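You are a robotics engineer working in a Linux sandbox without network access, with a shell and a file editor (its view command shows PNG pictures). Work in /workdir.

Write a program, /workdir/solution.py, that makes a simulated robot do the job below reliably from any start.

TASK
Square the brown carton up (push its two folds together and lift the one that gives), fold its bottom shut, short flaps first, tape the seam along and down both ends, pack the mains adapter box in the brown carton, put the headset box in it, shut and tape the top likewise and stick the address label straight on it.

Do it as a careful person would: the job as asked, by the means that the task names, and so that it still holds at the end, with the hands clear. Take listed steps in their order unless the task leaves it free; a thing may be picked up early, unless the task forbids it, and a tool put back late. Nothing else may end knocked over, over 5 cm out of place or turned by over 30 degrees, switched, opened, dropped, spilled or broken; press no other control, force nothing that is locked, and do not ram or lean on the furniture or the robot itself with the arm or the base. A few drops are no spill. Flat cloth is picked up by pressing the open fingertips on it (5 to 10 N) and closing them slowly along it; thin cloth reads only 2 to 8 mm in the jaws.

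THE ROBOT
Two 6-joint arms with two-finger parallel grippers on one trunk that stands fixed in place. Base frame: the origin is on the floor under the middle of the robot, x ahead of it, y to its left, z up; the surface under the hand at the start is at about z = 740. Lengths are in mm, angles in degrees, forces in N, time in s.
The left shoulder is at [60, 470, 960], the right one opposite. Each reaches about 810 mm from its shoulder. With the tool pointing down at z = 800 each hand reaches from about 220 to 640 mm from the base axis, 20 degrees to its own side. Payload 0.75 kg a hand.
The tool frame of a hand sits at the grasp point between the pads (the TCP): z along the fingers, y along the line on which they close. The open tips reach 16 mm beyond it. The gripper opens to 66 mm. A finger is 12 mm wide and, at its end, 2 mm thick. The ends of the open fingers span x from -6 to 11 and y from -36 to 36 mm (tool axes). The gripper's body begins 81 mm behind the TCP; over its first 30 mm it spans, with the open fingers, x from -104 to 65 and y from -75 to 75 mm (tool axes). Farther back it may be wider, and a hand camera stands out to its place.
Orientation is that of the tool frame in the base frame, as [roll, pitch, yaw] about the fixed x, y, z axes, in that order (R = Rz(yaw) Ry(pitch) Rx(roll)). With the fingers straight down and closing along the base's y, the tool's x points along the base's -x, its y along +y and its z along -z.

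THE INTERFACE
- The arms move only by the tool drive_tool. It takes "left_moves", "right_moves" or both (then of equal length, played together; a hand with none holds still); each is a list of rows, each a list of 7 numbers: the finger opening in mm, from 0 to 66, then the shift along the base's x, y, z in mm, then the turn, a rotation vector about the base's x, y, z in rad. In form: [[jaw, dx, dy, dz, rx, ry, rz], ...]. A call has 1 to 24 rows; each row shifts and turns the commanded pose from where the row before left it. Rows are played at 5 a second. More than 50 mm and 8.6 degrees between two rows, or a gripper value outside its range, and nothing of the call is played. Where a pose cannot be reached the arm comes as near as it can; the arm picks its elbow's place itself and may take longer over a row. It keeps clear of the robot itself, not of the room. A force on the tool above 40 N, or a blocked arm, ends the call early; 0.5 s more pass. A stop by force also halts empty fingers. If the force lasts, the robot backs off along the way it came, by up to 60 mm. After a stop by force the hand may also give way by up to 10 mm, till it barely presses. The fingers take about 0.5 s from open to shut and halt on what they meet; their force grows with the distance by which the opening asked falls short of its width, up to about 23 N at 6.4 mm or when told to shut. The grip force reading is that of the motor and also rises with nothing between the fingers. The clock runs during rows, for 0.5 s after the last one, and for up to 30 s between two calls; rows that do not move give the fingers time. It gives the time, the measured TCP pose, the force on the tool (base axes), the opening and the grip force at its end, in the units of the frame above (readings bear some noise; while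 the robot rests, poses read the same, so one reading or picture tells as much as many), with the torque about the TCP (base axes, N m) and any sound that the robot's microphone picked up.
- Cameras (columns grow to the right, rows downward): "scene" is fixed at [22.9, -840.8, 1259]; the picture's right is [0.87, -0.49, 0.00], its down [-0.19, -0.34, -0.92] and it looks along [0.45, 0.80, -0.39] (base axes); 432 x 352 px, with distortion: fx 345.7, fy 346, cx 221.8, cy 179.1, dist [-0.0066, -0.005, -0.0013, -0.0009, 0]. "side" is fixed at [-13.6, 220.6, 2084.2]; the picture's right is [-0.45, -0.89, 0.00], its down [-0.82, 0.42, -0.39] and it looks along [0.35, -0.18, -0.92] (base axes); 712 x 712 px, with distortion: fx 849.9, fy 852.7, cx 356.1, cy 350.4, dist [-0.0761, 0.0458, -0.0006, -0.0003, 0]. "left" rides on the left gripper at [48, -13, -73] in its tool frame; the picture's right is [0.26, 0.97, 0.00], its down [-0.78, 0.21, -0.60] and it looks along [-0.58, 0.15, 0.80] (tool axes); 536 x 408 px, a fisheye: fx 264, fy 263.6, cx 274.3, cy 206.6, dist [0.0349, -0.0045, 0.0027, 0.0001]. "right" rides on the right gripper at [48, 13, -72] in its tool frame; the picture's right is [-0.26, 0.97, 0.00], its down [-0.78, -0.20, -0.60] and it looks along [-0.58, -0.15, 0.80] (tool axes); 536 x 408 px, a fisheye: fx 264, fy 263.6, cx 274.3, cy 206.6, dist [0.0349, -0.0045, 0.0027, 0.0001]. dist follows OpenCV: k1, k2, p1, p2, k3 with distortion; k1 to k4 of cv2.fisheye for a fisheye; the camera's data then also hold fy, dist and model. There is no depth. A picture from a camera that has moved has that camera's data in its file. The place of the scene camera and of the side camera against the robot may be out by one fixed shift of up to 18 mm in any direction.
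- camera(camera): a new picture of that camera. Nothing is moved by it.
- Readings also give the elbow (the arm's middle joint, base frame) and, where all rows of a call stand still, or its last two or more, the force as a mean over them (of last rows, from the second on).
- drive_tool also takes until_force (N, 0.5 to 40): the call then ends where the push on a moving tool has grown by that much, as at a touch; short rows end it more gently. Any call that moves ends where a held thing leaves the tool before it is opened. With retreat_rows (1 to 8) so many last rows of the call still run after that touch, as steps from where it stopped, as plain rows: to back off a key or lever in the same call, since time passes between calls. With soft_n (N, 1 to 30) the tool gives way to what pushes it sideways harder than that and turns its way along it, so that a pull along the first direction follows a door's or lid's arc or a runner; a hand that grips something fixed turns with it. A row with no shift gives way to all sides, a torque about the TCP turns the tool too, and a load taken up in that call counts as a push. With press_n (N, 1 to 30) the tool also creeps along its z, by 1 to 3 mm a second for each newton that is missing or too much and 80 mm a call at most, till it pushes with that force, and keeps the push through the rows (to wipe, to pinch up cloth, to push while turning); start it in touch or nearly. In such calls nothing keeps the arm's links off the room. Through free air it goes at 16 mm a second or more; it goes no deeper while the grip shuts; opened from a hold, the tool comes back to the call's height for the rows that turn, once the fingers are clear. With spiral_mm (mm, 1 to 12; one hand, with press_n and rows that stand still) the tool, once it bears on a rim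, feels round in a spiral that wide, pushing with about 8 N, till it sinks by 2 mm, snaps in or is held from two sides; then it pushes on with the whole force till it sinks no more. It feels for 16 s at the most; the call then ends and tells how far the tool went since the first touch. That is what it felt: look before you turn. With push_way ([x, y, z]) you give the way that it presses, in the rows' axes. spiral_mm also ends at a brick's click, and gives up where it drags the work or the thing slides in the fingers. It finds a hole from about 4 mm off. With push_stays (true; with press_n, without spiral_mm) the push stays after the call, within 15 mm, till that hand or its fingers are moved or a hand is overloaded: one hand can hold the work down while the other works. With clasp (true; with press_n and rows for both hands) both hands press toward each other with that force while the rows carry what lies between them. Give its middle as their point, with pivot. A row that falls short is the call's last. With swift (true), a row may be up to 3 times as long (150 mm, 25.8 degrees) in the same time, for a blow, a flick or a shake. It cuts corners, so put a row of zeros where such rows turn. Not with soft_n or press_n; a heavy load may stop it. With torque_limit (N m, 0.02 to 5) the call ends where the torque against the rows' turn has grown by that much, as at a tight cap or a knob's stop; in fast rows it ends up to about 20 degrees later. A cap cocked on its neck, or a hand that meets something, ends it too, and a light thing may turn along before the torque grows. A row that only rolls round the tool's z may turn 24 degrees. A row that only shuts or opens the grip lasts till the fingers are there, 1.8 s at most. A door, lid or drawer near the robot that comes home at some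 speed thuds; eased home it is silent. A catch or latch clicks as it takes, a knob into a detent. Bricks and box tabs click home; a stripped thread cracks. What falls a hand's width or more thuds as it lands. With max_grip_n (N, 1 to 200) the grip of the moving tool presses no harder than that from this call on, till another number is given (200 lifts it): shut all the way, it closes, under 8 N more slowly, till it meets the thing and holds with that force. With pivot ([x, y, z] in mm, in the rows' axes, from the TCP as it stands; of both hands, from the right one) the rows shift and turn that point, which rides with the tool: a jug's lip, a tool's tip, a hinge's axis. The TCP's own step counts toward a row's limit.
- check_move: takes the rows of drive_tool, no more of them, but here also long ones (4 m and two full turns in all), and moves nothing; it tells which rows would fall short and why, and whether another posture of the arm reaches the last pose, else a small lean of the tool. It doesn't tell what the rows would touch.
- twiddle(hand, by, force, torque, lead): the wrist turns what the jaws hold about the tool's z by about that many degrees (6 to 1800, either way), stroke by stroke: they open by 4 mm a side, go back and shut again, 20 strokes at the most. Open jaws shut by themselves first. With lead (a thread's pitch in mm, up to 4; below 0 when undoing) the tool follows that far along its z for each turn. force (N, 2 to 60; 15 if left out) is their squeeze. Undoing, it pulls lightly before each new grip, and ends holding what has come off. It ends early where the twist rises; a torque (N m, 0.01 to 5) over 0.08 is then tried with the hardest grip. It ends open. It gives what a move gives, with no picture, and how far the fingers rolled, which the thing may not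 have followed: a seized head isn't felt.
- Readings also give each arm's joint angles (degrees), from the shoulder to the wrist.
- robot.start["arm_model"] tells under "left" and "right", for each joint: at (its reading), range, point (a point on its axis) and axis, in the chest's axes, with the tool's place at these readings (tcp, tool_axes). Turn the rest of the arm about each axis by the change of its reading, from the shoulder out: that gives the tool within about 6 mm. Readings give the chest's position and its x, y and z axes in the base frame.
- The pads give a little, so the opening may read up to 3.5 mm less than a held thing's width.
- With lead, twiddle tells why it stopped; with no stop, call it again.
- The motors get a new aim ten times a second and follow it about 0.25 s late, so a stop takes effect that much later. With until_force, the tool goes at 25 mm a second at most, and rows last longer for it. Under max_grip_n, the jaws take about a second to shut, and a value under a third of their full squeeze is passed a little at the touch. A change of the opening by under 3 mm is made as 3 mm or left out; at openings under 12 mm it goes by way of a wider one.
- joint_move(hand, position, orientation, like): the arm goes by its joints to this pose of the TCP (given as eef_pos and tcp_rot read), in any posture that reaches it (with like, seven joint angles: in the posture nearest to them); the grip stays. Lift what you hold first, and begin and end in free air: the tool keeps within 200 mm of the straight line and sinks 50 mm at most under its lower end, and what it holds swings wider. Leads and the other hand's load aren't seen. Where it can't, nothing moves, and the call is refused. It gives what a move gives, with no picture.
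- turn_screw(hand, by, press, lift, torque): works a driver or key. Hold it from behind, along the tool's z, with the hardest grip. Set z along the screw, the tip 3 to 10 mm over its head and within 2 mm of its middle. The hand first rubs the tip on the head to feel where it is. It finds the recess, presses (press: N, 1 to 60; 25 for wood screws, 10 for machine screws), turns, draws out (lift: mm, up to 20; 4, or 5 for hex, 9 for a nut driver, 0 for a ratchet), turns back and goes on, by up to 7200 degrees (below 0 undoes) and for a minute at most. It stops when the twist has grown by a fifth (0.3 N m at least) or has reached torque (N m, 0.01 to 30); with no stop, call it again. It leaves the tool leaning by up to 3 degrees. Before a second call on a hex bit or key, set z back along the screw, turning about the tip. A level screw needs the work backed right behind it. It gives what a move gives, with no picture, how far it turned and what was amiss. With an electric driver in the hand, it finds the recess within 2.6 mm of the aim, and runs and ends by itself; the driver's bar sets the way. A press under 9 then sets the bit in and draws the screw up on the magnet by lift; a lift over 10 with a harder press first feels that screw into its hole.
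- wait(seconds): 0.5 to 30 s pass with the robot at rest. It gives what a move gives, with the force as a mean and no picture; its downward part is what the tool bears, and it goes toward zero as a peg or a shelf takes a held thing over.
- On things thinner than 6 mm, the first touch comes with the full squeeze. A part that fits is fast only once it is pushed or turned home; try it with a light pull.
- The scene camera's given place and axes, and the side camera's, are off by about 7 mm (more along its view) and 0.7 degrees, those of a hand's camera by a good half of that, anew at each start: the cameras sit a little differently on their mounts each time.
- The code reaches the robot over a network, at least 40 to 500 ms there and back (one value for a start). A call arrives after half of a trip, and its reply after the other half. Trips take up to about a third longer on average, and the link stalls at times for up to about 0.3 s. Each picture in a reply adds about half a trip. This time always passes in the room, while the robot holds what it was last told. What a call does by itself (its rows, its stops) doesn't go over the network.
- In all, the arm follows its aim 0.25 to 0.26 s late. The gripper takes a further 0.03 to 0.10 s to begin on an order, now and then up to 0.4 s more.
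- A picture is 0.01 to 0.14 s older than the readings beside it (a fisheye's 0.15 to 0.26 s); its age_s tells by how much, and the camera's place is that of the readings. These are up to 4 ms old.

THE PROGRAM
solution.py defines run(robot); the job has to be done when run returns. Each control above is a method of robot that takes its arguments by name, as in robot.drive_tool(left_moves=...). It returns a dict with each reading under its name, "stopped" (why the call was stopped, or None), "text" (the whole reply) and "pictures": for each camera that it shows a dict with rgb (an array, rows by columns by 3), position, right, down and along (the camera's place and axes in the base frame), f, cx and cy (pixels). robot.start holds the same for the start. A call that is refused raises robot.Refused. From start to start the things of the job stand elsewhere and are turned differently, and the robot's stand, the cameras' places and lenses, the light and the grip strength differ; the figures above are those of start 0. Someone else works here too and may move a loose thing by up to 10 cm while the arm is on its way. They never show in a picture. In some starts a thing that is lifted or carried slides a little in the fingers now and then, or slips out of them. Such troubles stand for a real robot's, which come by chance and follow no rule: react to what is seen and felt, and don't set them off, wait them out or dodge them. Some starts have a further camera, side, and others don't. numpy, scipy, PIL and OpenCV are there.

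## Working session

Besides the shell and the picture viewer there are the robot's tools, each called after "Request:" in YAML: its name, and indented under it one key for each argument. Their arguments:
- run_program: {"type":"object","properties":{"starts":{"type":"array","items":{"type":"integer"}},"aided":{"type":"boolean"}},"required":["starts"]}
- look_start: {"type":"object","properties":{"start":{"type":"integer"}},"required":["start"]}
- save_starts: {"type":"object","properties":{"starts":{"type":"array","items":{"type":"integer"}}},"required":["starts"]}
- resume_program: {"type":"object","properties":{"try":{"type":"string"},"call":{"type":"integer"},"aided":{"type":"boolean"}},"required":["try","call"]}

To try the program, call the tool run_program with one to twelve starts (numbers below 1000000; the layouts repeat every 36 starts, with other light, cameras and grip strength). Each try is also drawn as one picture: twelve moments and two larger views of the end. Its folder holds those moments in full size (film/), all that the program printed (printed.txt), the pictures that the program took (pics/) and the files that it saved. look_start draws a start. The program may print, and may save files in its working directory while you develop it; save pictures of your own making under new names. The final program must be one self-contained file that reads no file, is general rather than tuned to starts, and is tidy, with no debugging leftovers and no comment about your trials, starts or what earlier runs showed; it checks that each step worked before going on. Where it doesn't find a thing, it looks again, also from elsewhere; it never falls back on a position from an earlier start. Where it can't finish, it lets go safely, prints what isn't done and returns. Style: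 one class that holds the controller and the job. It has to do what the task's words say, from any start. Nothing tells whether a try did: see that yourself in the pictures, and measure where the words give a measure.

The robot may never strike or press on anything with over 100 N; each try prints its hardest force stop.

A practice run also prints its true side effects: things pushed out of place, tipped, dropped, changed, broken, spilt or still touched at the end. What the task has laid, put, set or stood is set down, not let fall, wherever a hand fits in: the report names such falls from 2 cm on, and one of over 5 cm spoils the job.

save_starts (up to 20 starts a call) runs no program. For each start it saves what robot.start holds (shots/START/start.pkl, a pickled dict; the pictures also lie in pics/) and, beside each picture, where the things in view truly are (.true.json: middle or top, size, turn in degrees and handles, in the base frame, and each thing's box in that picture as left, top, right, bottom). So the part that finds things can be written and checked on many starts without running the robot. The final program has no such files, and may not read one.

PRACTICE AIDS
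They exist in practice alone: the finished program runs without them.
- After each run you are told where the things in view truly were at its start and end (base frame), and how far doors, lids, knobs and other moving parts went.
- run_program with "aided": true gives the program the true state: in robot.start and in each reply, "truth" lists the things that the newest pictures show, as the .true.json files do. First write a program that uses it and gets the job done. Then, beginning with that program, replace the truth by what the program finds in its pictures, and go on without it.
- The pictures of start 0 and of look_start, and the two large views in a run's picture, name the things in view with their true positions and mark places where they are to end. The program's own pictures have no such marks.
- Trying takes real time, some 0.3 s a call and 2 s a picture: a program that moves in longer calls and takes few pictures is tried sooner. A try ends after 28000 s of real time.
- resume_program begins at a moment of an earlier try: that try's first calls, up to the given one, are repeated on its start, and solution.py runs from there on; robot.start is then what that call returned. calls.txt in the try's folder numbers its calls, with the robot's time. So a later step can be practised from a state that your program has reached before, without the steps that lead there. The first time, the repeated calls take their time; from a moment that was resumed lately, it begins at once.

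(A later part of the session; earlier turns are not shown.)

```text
truly, at the end (base frame, mm): brown carton middle [425.0, -35.0, 792.0], turned -43.0 degrees; mains adapter box middle [402.0, -122.0, 765.0], turned 136.0 degrees; brown carton inside top [373.0, -92.0, 748.0], turned -43.0 degrees; headset box middle [323.0, -46.0, 763.0], turned 139.0 degrees; address label middle [350.0, -111.0, 845.0], turned -134.0 degrees; brown carton back top flap middle [343.0, -117.0, 843.0], turned to 90.2 degrees (shut 90.0, open 0.0); brown carton right top flap middle [426.0, -139.0, 839.0], turned to 89.9 degrees (shut 90.0, open 0.0); brown carton back wall middle [318.0, -145.0, 792.0], turned to 88.1 degrees (shut 90.0, open 0.0); brown carton front top flap middle [399.0, -63.0, 843.0], turned to 90.2 degrees (shut 90.0, open 0.0); brown carton right wall middle [454.0, -166.0, 792.0], turned to 91.9 degrees (shut 90.0, open 0.0); brown carton left top flap middle [316.0, -41.0, 839.0], turned to 89.9 degrees (shut 90.0, open 0.0); blue tape gun middle [398.0, -444.0, 769.0], turned 32.0 degrees; brown carton back bottom flap middle [343.0, -117.0, 742.0], turned to 90.0 degrees (shut 90.0, open 0.0); label feeder middle [563.0, 214.0, 777.0], turned -76.0 degrees; brown carton left wall middle [289.0, -14.0, 792.0], turned to 91.9 degrees (shut 90.0, open 0.0); brown carton left bottom flap middle [316.0, -41.0, 745.0], turned to 89.7 degrees (shut 90.0, open 0.0)
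truly, parts that move: brown carton front bottom flap turns from 90 (shut) to 0 (open) degrees: 0 at the start, -9 to 90.3 on the way, 90 at the end; brown carton left bottom flap turns from 90 (shut) to 0 (open) degrees: 0 at the start, -0.5 to 102 on the way, 89.7 at the end; brown carton back bottom flap turns from 90 (shut) to 0 (open) degrees: 0 at the start, -0.3 to 90.3 on the way, 90 at the end; brown carton back wall turns from 90 (shut) to 0 (open) degrees: 178 at the start, 45 to 178 on the way, 88.1 at the end; brown carton left wall turns from 90 (shut) to 0 (open) degrees: 2 at the start, 2 to 135 on the way, 91.9 at the end; brown carton front top flap turns from 90 (shut) to 0 (open) degrees: 0 at the start, -10.3 to 90.4 on the way, 90.2 at the end; brown carton left top flap turns from 90 (shut) to 0 (open) degrees: 0 at the start, -0.5 to 101.2 on the way, 89.9 at the end; brown carton back top flap turns from 90 (shut) to 0 (open) degrees: 0 at the start, -21.8 to 90.3 on the way, 90.2 at the end
The job is done.

start 222: the program ran to its end; ended at 954 s after 444 calls; force stops 0; side effects: none; picture: runs/098_start222/film.png
truly, at the start (base frame, mm): brown carton middle [446.0, -60.0, 742.0], turned -84.0 degrees; mains adapter box middle [309.0, 222.0, 758.0], turned -129.0 degrees; brown carton inside top [401.0, -65.0, 818.0], turned -84.0 degrees; headset box middle [339.0, 109.0, 756.0], turned 15.0 degrees; address label middle [471.0, 153.0, 815.0], turned -108.0 degrees; label feeder middle [495.0, 145.0, 777.0], turned -108.0 degrees; brown carton left bottom flap middle [358.0, -34.0, 748.0], turned to 0.0 degrees (shut 90.0, open 0.0); brown carton front bottom flap middle [357.0, -69.0, 742.0], turned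 to 0.0 degrees (shut 90.0, open 0.0); brown carton back bottom flap middle [372.0, -218.0, 751.0], turned to 0.0 degrees (shut 90.0, open 0.0); brown carton left wall middle [442.0, -25.0, 748.0], turned to 2.0 degrees (shut 90.0, open 0.0); brown carton right bottom flap middle [379.0, -253.0, 744.0], turned to -0.0 degrees (shut 90.0, open 0.0); brown carton back wall middle [460.0, -210.0, 751.0], turned to 178.0 degrees (shut 90.0, open 0.0); brown carton left top flap middle [527.0, -17.0, 748.0], turned to 0.0 degrees (shut 90.0, open 0.0); brown carton right wall middle [464.0, -245.0, 744.0], turned to 2.0 degrees (shut 90.0, open 0.0); brown carton front top flap middle [534.0, -52.0, 742.0], turned to 0.0 degrees (shut 90.0, open 0.0); brown carton back top flap middle [549.0, -201.0, 751.0], turned to 0.0 degrees (shut 90.0, open 0.0)
truly, at the end (base frame, mm): brown carton middle [430.0, -46.0, 792.0], turned -46.0 degrees; mains adapter box middle [403.0, -128.0, 765.0], turned -48.0 degrees; brown carton inside top [375.0, -99.0, 748.0], turned -46.0 degrees; headset box middle [327.0, -53.0, 763.0], turned -43.0 degrees; address label middle [354.0, -116.0, 845.0], turned -136.0 degrees; brown carton back top flap middle [345.0, -124.0, 843.0], turned to 90.2 degrees (shut 90.0, open 0.0); brown carton right top flap middle [426.0, -150.0, 839.0], turned to 89.9 degrees (shut 90.0, open 0.0); brown carton back wall middle [317.0, -150.0, 792.0], turned to 88.5 degrees (shut 90.0, open 0.0); blue tape gun middle [370.0, -426.0, 769.0], turned 10.0 degrees; brown carton right wall middle [452.0, -178.0, 792.0], turned to 91.5 degrees (shut 90.0, open 0.0); brown carton front top flap middle [403.0, -72.0, 843.0], turned to 90.2 degrees (shut 90.0,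 open 0.0); brown carton left top flap middle [321.0, -46.0, 839.0], turned to 89.9 degrees (shut 90.0, open 0.0); brown carton back bottom flap middle [345.0, -124.0, 742.0], turned to 90.0 degrees (shut 90.0, open 0.0); label feeder middle [495.0, 145.0, 777.0], turned -108.0 degrees; brown carton left wall middle [295.0, -18.0, 792.0], turned to 91.5 degrees (shut 90.0, open 0.0); brown carton front bottom flap middle [403.0, -72.0, 742.0], turned to 90.0 degrees (shut 90.0, open 0.0)
truly, parts that move: brown carton left bottom flap turns from 90 (shut) to 0 (open) degrees: 0 at the start, -1.1 to 103.7 on the way, 89.7 at the end; brown carton front bottom flap turns from 90 (shut) to 0 (open) degrees: 0 at the start, -13.2 to 90.3 on the way, 90 at the end; brown carton back bottom flap turns from 90 (shut) to 0 (open) degrees: 0 at the start, -0.9 to 90.3 on the way, 90 at the end; brown carton left wall turns from 90 (shut) to 0 (open) degrees: 2 at the start, 2 to 135 on the way, 91.5 at the end; brown carton right bottom flap turns from 90 (shut) to 0 (open) degrees: -0 at the start, -0 to 103.3 on the way, 89.7 at the end; brown carton back wall turns from 90 (shut) to 0 (open) degrees: 178 at the start, 45 to 178 on the way, 88.5 at the end; brown carton left top flap turns from 90 (shut) to 0 (open) degrees: 0 at the start, -0.2 to 104.1 on the way, 89.9 at the end; brown carton right wall turns from 90 (shut) to 0 (open) degrees: 2 at the start, 2 to 135 on the way, 91.5 at the end
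The job is done.

start 223: the program ran to its end; ended at 1199 s after 545 calls; force stops 0; side effects: mo label is still touched; picture: runs/098_start223/film.png
truly, at the start (base frame, mm): brown carton middle [414.0, -141.0, 742.0], turned -81.0 degrees; mains adapter box middle [332.0, 82.0, 758.0], turned -77.0 degrees; brown carton inside top [370.0, -148.0, 818.0], turned -81.0 degrees; headset box middle [430.0, 125.0, 756.0], turned 1.0 degrees; address label middle [555.0, 115.0, 815.0], turned -121.0 degrees; brown carton left bottom flap middle [325.0, -120.0, 748.0], turned to 0.0 degrees (shut 90.0, open 0.0); brown carton front bottom flap middle [326.0, -155.0, 742.0], turned to 0.0 degrees (shut 90.0, open 0.0); brown carton left wall middle [409.0, -107.0, 748.0], turned to 2.0 degrees (shut 90.0, open 0.0); brown carton back bottom flap middle [350.0, -303.0, 751.0], turned to 0.0 degrees (shut 90.0, open 0.0); brown carton left top flap middle [492.0, -93.0, 748.0], turned to 0.0 degrees (shut 90.0, open 0.0); brown carton back wall middle [438.0, -289.0, 751.0], turned to 178.0 degrees (shut 90.0, open 0.0); brown carton front top flap middle [502.0, -127.0, 742.0], turned to 0.0 degrees (shut 90.0, open 0.0); brown carton right bottom flap middle [359.0, -337.0, 744.0], turned to -0.0 degrees (shut 90.0, open 0.0); brown carton right wall middle [443.0, -324.0, 744.0], turned to 2.0 degrees (shut 90.0, open 0.0); brown carton back top flap middle [525.0, -275.0, 751.0], turned to 0.0 degrees (shut 90.0, open 0.0); brown carton right top flap middle [527.0, -311.0, 744.0], turned to -0.0 degrees (shut 90.0, open 0.0)
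truly, at the end (base frame, mm): brown carton middle [410.0, -12.0, 792.0], turned -28.0 degrees; mains adapter box middle [411.0, -99.0, 765.0], turned -30.0 degrees; headset box middle [314.0, -51.0, 763.0], turned -26.0 degrees; address label middle [310.0, 341.0, 989.0], turned 127.0 degrees; brown carton back top flap middle [352.0, -112.0, 843.0], turned to 90.1 degrees (shut 90.0, open 0.0); brown carton back wall middle [334.0, -146.0, 792.0], turned to 88.4 degrees (shut 90.0, open 0.0); brown carton right top flap middle [437.0, -113.0, 839.0], turned to 89.9 degrees (shut 90.0, open 0.0); brown carton left top flap middle [306.0, -45.0, 839.0], turned to 89.9 degrees (shut 90.0, open 0.0); brown carton front top flap middle [392.0, -46.0, 843.0], turned to 90.2 degrees (shut 90.0, open 0.0); brown carton right wall middle [470.0, -132.0, 792.0], turned to 91.6 degrees (shut 90.0, open 0.0); brown carton back bottom flap middle [352.0, -112.0, 742.0], turned to 90.0 degrees (shut 90.0, open 0.0); brown carton left wall middle [273.0, -27.0, 792.0], turned to 91.6 degrees (shut 90.0, open 0.0); brown carton left bottom flap middle [306.0, -45.0, 745.0], turned to 89.7 degrees (shut 90.0, open 0.0); brown carton front bottom flap middle [392.0, -46.0, 742.0], turned to 90.0 degrees (shut 90.0, open 0.0); label feeder middle [577.0, 101.0, 777.0], turned -121.0 degrees
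truly, parts that move: brown carton left bottom flap turns from 90 (shut) to 0 (open) degrees: 0 at the start, -0.2 to 101.5 on the way, 89.7 at the end; brown carton front bottom flap turns from 90 (shut) to 0 (open) degrees: 0 at the start, -12.6 to 90.3 on the way, 90 at the end; brown carton left wall turns from 90 (shut) to 0 (open) degrees: 2 at the start, 2 to 135 on the way, 91.6 at the end; brown carton back bottom flap turns from 90 (shut) to 0 (open) degrees: 0 at the start, -0.1 to 90.3 on the way, 90 at the end; brown carton left top flap turns from 90 (shut) to 0 (open) degrees: 0 at the start, 0 to 107.8 on the way, 89.9 at the end; brown carton back wall turns from 90 (shut) to 0 (open) degrees: 178 at the start, 45 to 178 on the way, 88.4 at the end; brown carton front top flap turns from 90 (shut) to 0 (open) degrees: 0 at the start, -10.2 to 90.3 on the way, 90.2 at the end; brown carton right bottom flap turns from 90 (shut) to 0 (open) degrees: -0 at the start, -0.1 to 104.2 on the way, 89.7 at the end
Could not stick the label on: the label is not on the carton.
Could not stick the label on: the address label is not to be seen.
Could not stick the label on: the address label is not to be seen.
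Could not stick the label on: the address label is not to be seen.
Could not stick the label on: the address label is not to be seen.
Not done: stick the label on.

start 224: the program ran to its end; ended at 813 s after 414 calls; force stops 0; side effects: none; picture: runs/098_start224/film.png
truly, at the start (base frame, mm): brown carton middle [305.0, -71.0, 742.0], turned -88.0 degrees; mains adapter box middle [255.0, 135.0, 758.0], turned 106.0 degrees; brown carton inside top [261.0, -72.0, 818.0], turned -88.0 degrees; headset box middle [452.0, 126.0, 756.0], turned 28.0 degrees; address label middle [389.0, 295.0, 815.0], turned -79.0 degrees; brown carton back top flap middle [398.0, -218.0, 751.0], turned to 0.0 degrees (shut 90.0, open 0.0); brown carton front top flap middle [394.0, -69.0, 742.0], turned to 0.0 degrees (shut 90.0, open 0.0); brown carton left top flap middle [389.0, -34.0, 748.0], turned to 0.0 degrees (shut 90.0, open 0.0); brown carton back wall middle [309.0, -221.0, 751.0], turned to 178.0 degrees (shut 90.0, open 0.0); brown carton left wall middle [304.0, -36.0, 748.0], turned to 2.0 degrees (shut 90.0, open 0.0); brown carton back bottom flap middle [220.0, -223.0, 751.0], turned to 0.0 degrees (shut 90.0, open 0.0); brown carton front bottom flap middle [216.0, -73.0, 742.0], turned to 0.0 degrees (shut 90.0, open 0.0); brown carton left bottom flap middle [219.0, -38.0, 748.0], turned to 0.0 degrees (shut 90.0, open 0.0); leaflet middle [669.0, -32.0, 873.0], turned -74.0 degrees; label feeder middle [414.0, 300.0, 777.0], turned -79.0 degrees; blue tape gun middle [514.0, -478.0, 769.0], turned 24.0 degrees
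truly, at the end (base frame, mm): brown carton middle [424.0, -40.0, 792.0], turned -43.0 degrees; mains adapter box middle [403.0, -125.0, 765.0], turned 136.0 degrees; brown carton inside top [371.0, -96.0, 748.0], turned -43.0 degrees; headset box middle [330.0, -55.0, 763.0], turned -43.0 degrees; address label middle [351.0, -120.0, 845.0], turned -133.0 degrees; brown carton back top flap middle [340.0, -121.0, 843.0], turned to 90.2 degrees (shut 90.0, open 0.0); brown carton right top flap middle [424.0, -144.0, 839.0], turned to 89.9 degrees (shut 90.0, open 0.0); label feeder middle [415.0, 299.0, 777.0], turned -79.0 degrees; brown carton back wall middle [314.0, -148.0, 792.0], turned to 87.9 degrees (shut 90.0, open 0.0); brown carton front top flap middle [397.0, -68.0, 843.0], turned to 90.2 degrees (shut 90.0, open 0.0); brown carton right wall middle [450.0, -171.0, 792.0], turned to 92.1 degrees (shut 90.0, open 0.0); brown carton left top flap middle [314.0, -45.0, 839.0], turned to 89.9 degrees (shut 90.0, open 0.0); brown carton back bottom flap middle [340.0, -121.0, 742.0], turned to 90.0 degrees (shut 90.0, open 0.0); brown carton left wall middle [287.0, -18.0, 792.0], turned to 92.1 degrees (shut 90.0, open 0.0); brown carton left bottom flap middle [314.0, -45.0, 745.0], turned to 89.7 degrees (shut 90.0, open 0.0); brown carton front bottom flap middle [397.0, -68.0, 742.0], turned to 90.0 degrees (shut 90.0, open 0.0)
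truly, parts that move: brown carton back top flap turns from 90 (shut) to 0 (open) degrees: 0 at the start, -23.1 to 90.3 on the way, 90.2 at the end; brown carton front top flap turns from 90 (shut) to 0 (open) degrees: 0 at the start, -11 to 90.3 on the way, 90.2 at the end; brown carton left top flap turns from 90 (shut) to 0 (open) degrees: 0 at the start, 0 to 106.4 on the way, 89.9 at the end; brown carton back wall turns from 90 (shut) to 0 (open) degrees: 178 at the start, 45 to 178 on the way, 87.9 at the end; brown carton left wall turns from 90 (shut) to 0 (open) degrees: 2 at the start, 2 to 135 on the way, 92.1 at the end; brown carton back bottom flap turns from 90 (shut) to 0 (open) degrees: 0 at the start, 0 to 90.3 on the way, 90 at the end; brown carton front bottom flap turns from 90 (shut) to 0 (open) degrees: 0 at the start, -17 to 90.3 on the way, 90 at the end; brown carton left bottom flap turns from 90 (shut) to 0 (open) degrees: 0 at the start, -0.4 to 102.9 on the way, 89.7 at the end
Could not pack the mains adapter box: a move was cut short (left hand out of reach, approached as far as the arm can).
The job is done.

start 225: the program ran to its end; ended at 968 s after 436 calls; force stops 0; side effects: none; picture: runs/098_start225/film.png
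truly, at the start (base frame, mm): brown carton middle [492.0, -193.0, 742.0], turned -80.0 degrees; mains adapter box middle [487.0, 9.0, 758.0], turned 175.0 degrees; brown carton inside top [448.0, -201.0, 818.0], turned -80.0 degrees; headset box middle [435.0, 109.0, 756.0], turned -176.0 degrees; address label middle [578.0, 130.0, 815.0], turned -77.0 degrees; brown carton back bottom flap middle [429.0, -356.0, 751.0], turned to 0.0 degrees (shut 90.0, open 0.0); brown carton back wall middle [517.0, -341.0, 751.0], turned to 178.0 degrees (shut 90.0, open 0.0); brown carton right bottom flap middle [439.0, -390.0, 744.0], turned to -0.0 degrees (shut 90.0, open 0.0); brown carton front bottom flap middle [404.0, -208.0, 742.0], turned to 0.0 degrees (shut 90.0, open 0.0); brown carton left bottom flap middle [402.0, -173.0, 748.0], turned to 0.0 degrees (shut 90.0, open 0.0); brown carton left wall middle [486.0, -159.0, 748.0], turned to 2.0 degrees (shut 90.0, open 0.0); brown carton back top flap middle [605.0, -326.0, 751.0], turned to 0.0 degrees (shut 90.0, open 0.0); brown carton front top flap middle [580.0, -179.0, 742.0], turned to 0.0 degrees (shut 90.0, open 0.0); brown carton left top flap middle [570.0, -145.0, 748.0], turned to 0.0 degrees (shut 90.0, open 0.0); blue tape gun middle [509.0, -589.0, 769.0], turned 8.0 degrees; label feeder middle [604.0, 135.0, 777.0], turned -77.0 degrees
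truly, at the end (base frame, mm): brown carton middle [457.0, -59.0, 792.0], turned -43.0 degrees; mains adapter box middle [438.0, -145.0, 765.0], turned 136.0 degrees; brown carton inside top [404.0, -114.0, 748.0], turned -43.0 degrees; headset box middle [358.0, -73.0, 763.0], turned -42.0 degrees; address label middle [387.0, -137.0, 845.0], turned -134.0 degrees; brown carton back top flap middle [375.0, -140.0, 843.0], turned to 90.2 degrees (shut 90.0, open 0.0); brown carton back wall middle [349.0, -168.0, 792.0], turned to 88.6 degrees (shut 90.0, open 0.0); brown carton right top flap middle [457.0, -163.0, 839.0], turned to 89.9 degrees (shut 90.0, open 0.0); brown carton left top flap middle [349.0, -63.0, 839.0], turned to 89.9 degrees (shut 90.0, open 0.0); brown carton front top flap middle [431.0, -86.0, 843.0], turned to 90.2 degrees (shut 90.0, open 0.0); brown carton right wall middle [484.0, -190.0, 792.0], turned to 91.4 degrees (shut 90.0, open 0.0); brown carton back bottom flap middle [375.0, -140.0, 742.0], turned to 90.0 degrees (shut 90.0, open 0.0); brown carton left wall middle [322.0, -36.0, 792.0], turned to 91.4 degrees (shut 90.0, open 0.0); brown carton left bottom flap middle [349.0, -63.0, 745.0], turned to 89.7 degrees (shut 90.0, open 0.0); brown carton front bottom flap middle [431.0, -86.0, 742.0], turned to 90.0 degrees (shut 90.0, open 0.0); label feeder middle [604.0, 135.0, 777.0], turned -77.0 degrees
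truly, parts that move: brown carton back bottom flap turns from 90 (shut) to 0 (open) degrees: 0 at the start, 0 to 90.3 on the way, 90 at the end; brown carton back wall turns from 90 (shut) to 0 (open) degrees: 178 at the start, 45 to 178 on the way, 88.6 at the end; brown carton right bottom flap turns from 90 (shut) to 0 (open) degrees: -0 at the start, -0 to 109.3 on the way, 89.7 at the end; brown carton front bottom flap turns from 90 (shut) to 0 (open) degrees: 0 at the start, -10.3 to 90.3 on the way, 90 at the end; brown carton left bottom flap turns from 90 (shut) to 0 (open) degrees: 0 at the start, 0 to 102.2 on the way, 89.7 at the end; brown carton left wall turns from 90 (shut) to 0 (open) degrees: 2 at the start, 2 to 135 on the way, 91.4 at the end; brown carton back top flap turns from 90 (shut) to 0 (open) degrees: 0 at the start, -19.2 to 90.3 on the way, 90.2 at the end; brown carton front top flap turns from 90 (shut) to 0 (open) degrees: 0 at the start, -10.3 to 90.3 on the way, 90.2 at the end
The job is done.

start 226: the program ran to its end; ended at 971 s after 415 calls; force stops 0; side effects: none; picture: runs/098_start226/film.png
truly, at the start (base frame, mm): brown carton middle [371.0, -170.0, 742.0], turned -86.0 degrees; mains adapter box middle [349.0, 14.0, 758.0], turned -141.0 degrees; brown carton inside top [327.0, -173.0, 818.0], turned -86.0 degrees; headset box middle [493.0, 169.0, 756.0], turned -84.0 degrees; address label middle [523.0, 10.0, 815.0], turned -64.0 degrees; brown carton back wall middle [381.0, -319.0, 751.0], turned to 178.0 degrees (shut 90.0, open 0.0); brown carton back top flap middle [470.0, -313.0, 751.0], turned to 0.0 degrees (shut 90.0, open 0.0); brown carton front top flap middle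 [460.0, -164.0, 742.0], turned to 0.0 degrees (shut 90.0, open 0.0); brown carton left wall middle [369.0, -135.0, 748.0], turned to 2.0 degrees (shut 90.0, open 0.0); brown carton left top flap middle [454.0, -129.0, 748.0], turned to 0.0 degrees (shut 90.0, open 0.0); brown carton back bottom flap middle [293.0, -325.0, 751.0], turned to 0.0 degrees (shut 90.0, open 0.0); brown carton front bottom flap middle [283.0, -175.0, 742.0], turned to 0.0 degrees (shut 90.0, open 0.0); brown carton left bottom flap middle [284.0, -140.0, 748.0], turned to 0.0 degrees (shut 90.0, open 0.0); blue tape gun middle [511.0, -520.0, 769.0], turned 18.0 degrees; label feeder middle [546.0, 22.0, 777.0], turned -64.0 degrees; leaflet middle [794.0, -183.0, 873.0], turned -88.0 degrees
truly, at the end (base frame, mm): brown carton middle [526.0, -163.0, 792.0], turned -59.0 degrees; mains adapter box middle [486.0, -242.0, 765.0], turned 122.0 degrees; brown carton inside top [461.0, -203.0, 748.0], turned -59.0 degrees; headset box middle [421.0, -149.0, 763.0], turned 124.0 degrees; address label middle [424.0, -207.0, 845.0], turned -152.0 degrees; brown carton back top flap middle [425.0, -219.0, 843.0], turned to 90.2 degrees (shut 90.0, open 0.0); brown carton back wall middle [393.0, -239.0, 792.0], turned to 88.3 degrees (shut 90.0, open 0.0); brown carton left top flap middle [420.0, -139.0, 839.0], turned to 89.9 degrees (shut 90.0, open 0.0); brown carton right top flap middle [499.0, -264.0, 839.0], turned to 89.9 degrees (shut 90.0, open 0.0); brown carton front top flap middle [494.0, -183.0, 843.0], turned to 90.2 degrees (shut 90.0, open 0.0); brown carton right wall middle [517.0, -297.0, 792.0], turned to 91.7 degrees (shut 90.0, open 0.0); brown carton left wall middle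 [401.0, -106.0, 792.0], turned to 91.7 degrees (shut 90.0, open 0.0); brown carton back bottom flap middle [425.0, -219.0, 742.0], turned to 90.0 degrees (shut 90.0, open 0.0); brown carton left bottom flap middle [420.0, -139.0, 745.0], turned to 89.7 degrees (shut 90.0, open 0.0); brown carton front bottom flap middle [494.0, -183.0, 742.0], turned to 90.0 degrees (shut 90.0, open 0.0); blue tape gun middle [513.0, -528.0, 769.0], turned 19.0 degrees
truly, parts that move: brown carton back wall turns from 90 (shut) to 0 (open) degrees: 178 at the start, 45 to 178 on the way, 88.3 at the end; brown carton back top flap turns from 90 (shut) to 0 (open) degrees: 0 at the start, -17.2 to 90.3 on the way, 90.2 at the end; brown carton front top flap turns from 90 (shut) to 0 (open) degrees: 0 at the start, -11.5 to 90.3 on the way, 90.2 at the end; brown carton left wall turns from 90 (shut) to 0 (open) degrees: 2 at the start, 2 to 135 on the way, 91.7 at the end; brown carton left top flap turns from 90 (shut) to 0 (open) degrees: 0 at the start, -0.1 to 105.3 on the way, 89.9 at the end; brown carton back bottom flap turns from 90 (shut) to 0 (open) degrees: 0 at the start, 0 to 90.3 on the way, 90 at the end; brown carton front bottom flap turns from 90 (shut) to 0 (open) degrees: 0 at the start, -13.7 to 90.3 on the way, 90 at the end; brown carton left bottom flap turns from 90 (shut) to 0 (open) degrees: 0 at the start, -0.4 to 103.1 on the way, 89.7 at the end
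The job is done.

start 227: the program ran to its end; ended at 810 s after 394 calls; force stops 0; side effects: none; picture: runs/098_start227/film.png
truly, at the start (base frame, mm): brown carton middle [458.0, -62.0, 742.0], turned -104.0 degrees; mains adapter box middle [365.0, 193.0, 758.0], turned -94.0 degrees; brown carton inside top [415.0, -51.0, 818.0], turned -104.0 degrees; headset box middle [477.0, 166.0, 756.0], turned 45.0 degrees; address label middle [617.0, 112.0, 815.0], turned -123.0 degrees; brown carton front bottom flap middle [372.0, -40.0, 742.0], turned to 0.0 degrees (shut 90.0, open 0.0); brown carton left bottom flap middle [385.0, -7.0, 748.0], turned to 0.0 degrees (shut 90.0, open 0.0); brown carton back bottom flap middle [335.0, -185.0, 751.0], turned to 0.0 degrees (shut 90.0, open 0.0); brown carton right bottom flap middle [330.0, -220.0, 744.0], turned to -0.0 degrees (shut 90.0, open 0.0); brown carton left wall middle [467.0, -28.0, 748.0], turned to 2.0 degrees (shut 90.0, open 0.0); brown carton back wall middle [421.0, -207.0, 751.0], turned to 178.0 degrees (shut 90.0, open 0.0); brown carton left top flap middle [549.0, -49.0, 748.0], turned to 0.0 degrees (shut 90.0, open 0.0); brown carton front top flap middle [544.0, -84.0, 742.0], turned to 0.0 degrees (shut 90.0, open 0.0); brown carton back top flap middle [507.0, -229.0, 751.0], turned to 0.0 degrees (shut 90.0, open 0.0)
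truly, at the end (base frame, mm): brown carton middle [468.0, -44.0, 792.0], turned -42.0 degrees; mains adapter box middle [449.0, -129.0, 765.0], turned -43.0 degrees; brown carton inside top [416.0, -101.0, 748.0], turned -42.0 degrees; headset box middle [368.0, -57.0, 763.0], turned -41.0 degrees; address label middle [388.0, -118.0, 845.0], turned -133.0 degrees; brown carton back top flap middle [387.0, -126.0, 843.0], turned to 90.2 degrees (shut 90.0, open 0.0); brown carton back wall middle [361.0, -154.0, 792.0], turned to 88.3 degrees (shut 90.0, open 0.0); brown carton right top flap middle [470.0, -148.0, 839.0], turned to 89.9 degrees (shut 90.0, open 0.0); brown carton left top flap middle [359.0, -50.0, 839.0], turned to 89.9 degrees (shut 90.0, open 0.0); brown carton front top flap middle [442.0, -72.0, 843.0], turned to 90.2 degrees (shut 90.0, open 0.0); brown carton right wall middle [497.0, -175.0, 792.0], turned to 91.7 degrees (shut 90.0, open 0.0); brown carton back bottom flap middle [387.0, -126.0, 742.0], turned to 90.0 degrees (shut 90.0, open 0.0); brown carton left wall middle [332.0, -24.0, 792.0], turned to 91.7 degrees (shut 90.0, open 0.0); brown carton left bottom flap middle [359.0, -50.0, 745.0], turned to 89.7 degrees (shut 90.0, open 0.0); brown carton front bottom flap middle [442.0, -72.0, 742.0], turned to 90.0 degrees (shut 90.0, open 0.0)
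truly, parts that move: brown carton front bottom flap turns from 90 (shut) to 0 (open) degrees: 0 at the start, -11.8 to 90.3 on the way, 90 at the end; brown carton left bottom flap turns from 90 (shut) to 0 (open) degrees: 0 at the start, -0.6 to 101.4 on the way, 89.7 at the end; brown carton back bottom flap turns from 90 (shut) to 0 (open) degrees: 0 at the start, 0 to 90.3 on the way, 90 at the end; brown carton right bottom flap turns from 90 (shut) to 0 (open) degrees: -0 at the start, -0 to 103.5 on the way, 89.7 at the end; brown carton left wall turns from 90 (shut) to 0 (open) degrees: 2 at the start, 2 to 123.5 on the way, 91.7 at the end; brown carton back wall turns from 90 (shut) to 0 (open) degrees: 178 at the start, 56.6 to 178 on the way, 88.3 at the end; brown carton left top flap turns from 90 (shut) to 0 (open) degrees: 0 at the start, 0 to 106.4 on the way, 89.9 at the end; brown carton front top flap turns from 90 (shut) to 0 (open) degrees: 0 at the start, -9.7 to 90.3 on the way, 90.2 at the end
The job is done.
```

```bash
cd /workdir; ls runs/098_start223 runs/098_start223/film; ls runs/098_start223/pics | grep png | tail -42 | tr '\n' ' '; python3 - <<'E'
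from PIL import Image
i=Image.open('runs/098_start216/film.png'); print(i.size)
E
awk '$2>780 && $2<1010' runs/098_start223/calls.txt | awk '{printf "%s:%s:%s ",$1,$2,substr($4,1,1)}'
```

```text
runs/098_start223:
calls.txt
film
film.png
pics
printed.txt
solution.py

runs/098_start223/film:
00_0s.png
01_54s.png
02_96s.png
03_139s.png
04_205s.png
05_289s.png
06_402s.png
07_558s.png
08_768s.png
09_903s.png
10_1057s.png
11_1199s.png
379_right.png 391_right.png 422_right.png 427_left.png 428_right.png 433_left.png 458_left.png 459_right.png 471_left.png 472_right.png 476_left.png 479_left.png 482_left.png 485_left.png 488_left.png 491_left.png 503_left.png 504_right.png 508_left.png 511_left.png 514_left.png 517_left.png 520_left.png 524_left.png 535_left.png 536_right.png 540_left.png 543_left.png 546_left.png 549_left.png 552_left.png 556_left.png 567_left.png 568_right.png 572_left.png 575_left.png 578_left.png 581_left.png 585_left.png 588_left.png 599_left.png 600_right.png (1280, 1000)
352:780.3:d 353:783.6:d 354:786.3:d 355:791.8:d 356:797.6:d 357:801.0:d 358:805.5:d 359:807.5:d 360:810.4:d 361:815.5:d 362:817.6:d 363:819.8:d 364:821.8:d 365:827.5:d 366:830.1:d 367:832.4:d 368:838.0:d 369:840.1:d 370:841.9:d 371:843.8:d 372:845.1:w 373:845.4:c 374:851.4:d 375:855.8:d 376:857.2:w 377:857.5:c 378:858.0:c 379:864.3:d 380:870.0:d 381:871.9:d 382:873.2:w 383:873.5:c 384:875.3:d 385:876.8:d 386:880.0:d 387:882.0:d 388:884.9:d 389:890.6:d 390:896.2:d 391:898.3:d 392:900.3:d 393:903.0:d 394:905.0:d 395:907.7:d 396:910.3:d 397:911.8:d 398:913.8:d 399:917.7:d 400:921.5:d 401:925.4:d 402:929.2:d 403:931.0:d 404:936.7:d 405:940.5:d 406:941.9:w 407:942.2:c 408:942.7:c 409:944.7:d 410:946.1:d 411:947.2:d 412:948.2:d 413:949.2:d 414:950.3:d 415:951.3:j 416:952.4:j 417:953.6:d 418:955.0:w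 419:955.3:c 420:955.8:c 421:966.1:d 422:971.2:d 423:972.5:w 424:972.8:c 425:978.3:d 426:979.6:w 427:980.0:c 428:983.0:d 429:984.4:w 430:984.7:c 431:987.0:d 432:988.3:w 433:988.7:c 434:991.4:d 435:992.7:w 436:993.0:c 437:997.6:d 438:999.0:w 439:999.3:c 440:1000.7:d 441:1002.1:d 442:1003.2:d 443:1004.2:d 444:1005.3:d 445:1006.3:d 446:1007.4:j 447:1008.4:j 
```

View /workdir/runs/098_start223/film.png

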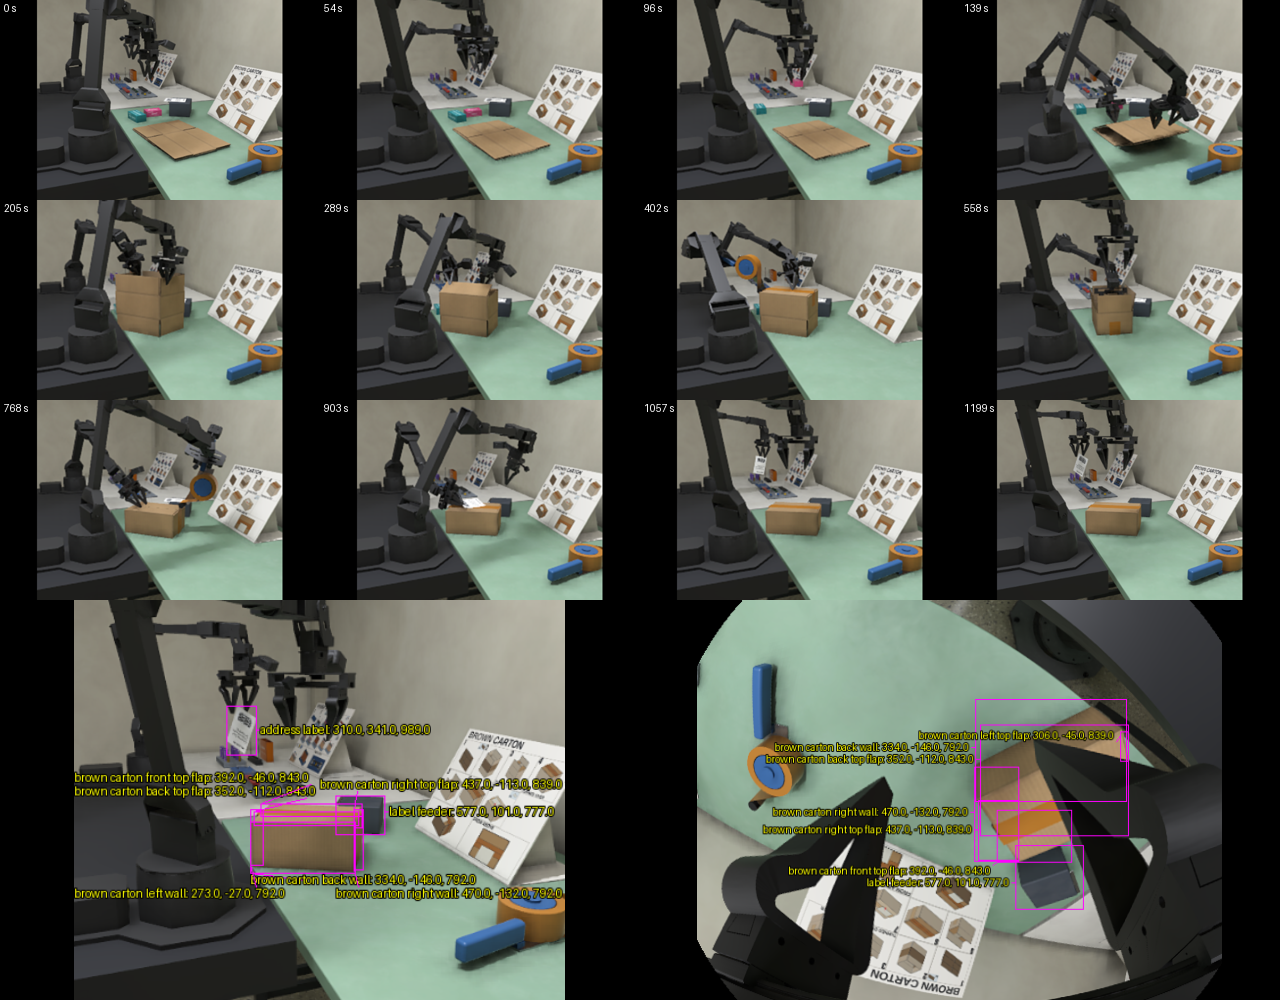

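```bash
cd /workdir; cmp solution.py src/main.py && echo same; wc -l src/main.py; ls runs | tail -15; grep -n "def " src/main.py
```

```text
same
1750 src/main.py
097_start209
097_start210
097_start215
098_start216
098_start217
098_start218
098_start219
098_start220
098_start221
098_start222
098_start223
098_start224
098_start225
098_start226
098_start227
17:def vec(*values):
21:def sin(angle):
25:def cos(angle):
29:def cross(a, b):
33:def norm(v):
37:def unit(v):
41:def heading(yaw):
45:def lean(toward, tilt):
50:def rot(axis, angle):
56:def rotvec(matrix):
60:def frame(z, x):
67:def wrap(angle, period=360):
71:def grid(*axes):
75:def disc(x, y, radius, *levels):
79:def placed(points, place, z):
129:    def __init__(self, robot):
150:    def links(hand, q):
162:    def tool(self, hand, q=None):
166:    def joints(self, hand):
169:    def fingertip(self, hand):
173:    def gap(self, hand):
176:    def margin(self, hand, q):
180:    def solve(self, hand, point, axes, part, like=None):
201:    def command(self, hand, q, push):
205:        def torques(point, force):
225:    def pose(point, axes, jaw, force=NOUGHT, part=TIP):
229:    def shifted(self, hand, shift, jaw=None):
233:    def lag(self, hand):
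240:    def note(self, reply):
244:    def resync(self, hand):
249:    def anchor(self, hand, waypoint):
258:    def play(self, paths, **options):
272:    def row(self, hand, q, jaw, push):
281:    def move(self, left=None, right=None, step=30, turn=6, **options):
309:    def smoothed(paths):
318:    def both(self, waypoint, stages, **options):
322:    def ease(self, *hands):
326:    def swing(self, left=None, right=None):
344:    def arch(self, hand, goal):
347:        def curve(height):
350:        def cost(height):
356:    def settle(self):
359:    def rest_pose(self, hand):
363:    def expect(condition, trouble):
369:    def hand_points(self, hand, q, jaw):
377:    def clearances(self, points, with_carton=False):
401:    def imagine(self, hand, waypoint, like):
409:    def rehearse(self, motion, limit=math.inf, ignore=(), with_carton=False, beside=None, parking=math.inf):
427:    def choose(self, options, motion, dislike=lambda option: 0, **rehearsal):
439:    def assume(self, carton, top):
452:    def at(self, a, b, z):
457:    def set_up_camera(self, hand):
467:    def viewpoint(self, hand, target, yaw, tilt, distance, roll=0):
475:    def snap(self, *hands):
484:    def develop(self, hand, rgb, read):
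497:    def colour(view, name):
499:        def vivid(strength, least):
522:    def eye(self, view, error=np.zeros(12)):
529:    def remounted(self, hand, error):
536:    def project(points, eye, wobble=np.zeros(6)):
541:    def outlines(parts, pixels):
553:    def coverage(self, views, parts):
561:    def edges(self, view, parts, pixels, reach):
590:    def fit(self, views, shape, guess, spread, reaches=(24, 14, 8, 5, 4, 4), eye=None, wobble=1):
625:    def locate(self, views, shape, guesses, spread, tries=3):
631:    def blobs(self, views, colour, z, least, most):
648:    def carton_shape(self, carton):
671:    def size(self, name, roll=None):
675:    def thing_shape(self, name, place, roll, floor):
682:    def find(self, name, views, near=None, floor=TABLE):
696:    def search(self, name, views, near, roll, floor):
698:        def shape(place):
716:    def calibrate(self, views):
718:        def shape(values):
721:        def eye(view, values):
740:    def find_flat_carton(self, views):
741:        def shape(place):
749:    def map_table(self, views):
775:    def survey(self):
797:    def viewpoints(self, hands, target, distance, tilt, change=0):
806:    def fit_carton(self, views, skew=2, long=2, short=2):
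808:        def promise(option):
822:    def look_at_carton(self, hands=HANDS, **doubt):
835:    def glance(self, hands=HANDS, **doubt):
843:    def look_for(self, name, hand):
856:    def close_in(self, name, hand, hover):
866:    def drag_motion(self, shift):
872:        def press(hand, share, up=0, down=0, pull=0):
879:        def drive(*stages, step):
890:    def push_folds(self, twist, height=2.6, force=19):
897:        def at_fold(hand, skew, push, out=0, up=0):
907:        def span():
945:    def stand_motion(self, grasp, to=None):
951:        def lying(angle):
955:        def raised(angle):
958:        def grip(point, axes, jaw, back=0):
979:    def square_motion(self, to):
981:        def pinch(hand, middle, yaw, skew, jaw, up=0, out=0):
1002:    def fold_short_flaps(self, to):
1004:        def on_flap(hand, carton, fold, jaw, tilt=0, radius=46, up=0, centred=False):
1026:    def on_long_flap(self, side, a, fold, radius):
1030:    def pinch_long_flap(self, side, fold, jaw, roll, down=0, back=0):
1035:    def fold_long_flaps(self):
1038:        def over_short_flaps(z, jaw, a, back=0, roll=16):
1042:        def on_far_flap(fold, up=0, force=0):
1046:        def on_near_flap(fold, up=0, force=0):
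1050:        def pinch(side, *stages, step=8):
1053:        def take(side):
1060:        def bend(side, *folds):
1106:    def astride_seam(self, a, z, force=0, b=0):
1112:    def gun_grip(pitch, u=-40, depth=0):
1116:    def at_gun(self, twist, jaw, up=0, tip=0, tilt=0):
1124:    def gun_twist(self):
1125:        def motion(twist):
1131:    def take_gun(self):
1148:    def measure_grip(self):
1150:        def grip(values):
1154:        def shape(values):
1163:    def put_gun_back(self):
1176:    def roller(self, a, z, pitch, forward=0, down=0):
1186:    def tape_motion(self):
1190:        def roll(*stages, step):
1195:        def feel(axis, *stages):
1204:        def from_afar(a, b, z, force=0):
1232:    def carry_motion(self, to):
1234:        def clasp(hand, place, z, out, force=0):
1248:    def flip_motion(self):
1250:        def clasp(hand, z, roll, out, force=0, pitch=14):
1271:    def splay_motion(self):
1273:        def pinch(hand, fold, jaw, back=0, force=0):
1288:    def at_box(self, name, grasp, z, jaw, more=0):
1297:    def pick_motion(self, name, grasp):
1301:    def box_grasp(self, name, behinds):
1303:        def dislike(grasp):
1312:    def pick_cost(self, name, **rehearsal):
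1317:    def take_box(self, name, behinds):
1330:    def park_motion(self, name, place):
1338:    def pack_motion(self, name):
1340:        def inside(a, z, jaw, more=0):
1356:    def on_label(point, yaw, pitch, twist, jaw):
1361:    def at_feeder(self, grasp, back, up, jaw):
1366:    def pull_label(self, grasp):
1375:    def lay_label(self, twist):
1379:        def held(rise, pitch, jaw=0, up=0, back=0):
1395:    def finger_on_top(self, a, b, z, force=0, jaw=0):
1398:    def press_label(self, a, b):
1406:    def settle_on(self, name, options, motion, best, scale, **rehearsal):
1412:    def places(self, ys, *yaws):
1415:    def plan_opening(self, **rehearsal):
1417:        def motion(option):
1427:    def fold_grasp(self):
1431:    def plan_standing(self, shift, **rehearsal):
1432:        def motion(place):
1440:    def make_plan(self):
1442:        def closing(place):
1450:        def bottom(place):
1454:        def packing(place):
1463:        def top(place):
1475:    def parking_place(self, name, room):
1477:        def is_free(place):
1491:    def park(self, name, place):
1498:    def clear_the_way(self):
1511:    def open_carton(self):
1528:    def stand_carton(self):
1537:    def square_carton(self):
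1542:    def shut_short_flaps(self, place):
1547:    def tape_tint(self, views, points):
1558:    def inspect_tape(self):
1570:    def is_taped(self):
1575:    def shut_and_tape(self):
1592:    def turn_over(self):
1599:    def open_mouth(self):
1603:    def is_packed(self, name):
1609:    def pack(self, name):
1620:    def label_grasp(self):
1627:    def make_room_for_label(self):
1629:        def motion(place):
1642:    def label_on_carton(self):
1652:    def stick_label(self):
1671:    def withdraw(self):
1697:    def recover(self):
1702:    def finish(self):
1712:    def attempt(self, name, step):
1720:    def steps(self):
1736:    def run(self):
1749:def run(robot):
```

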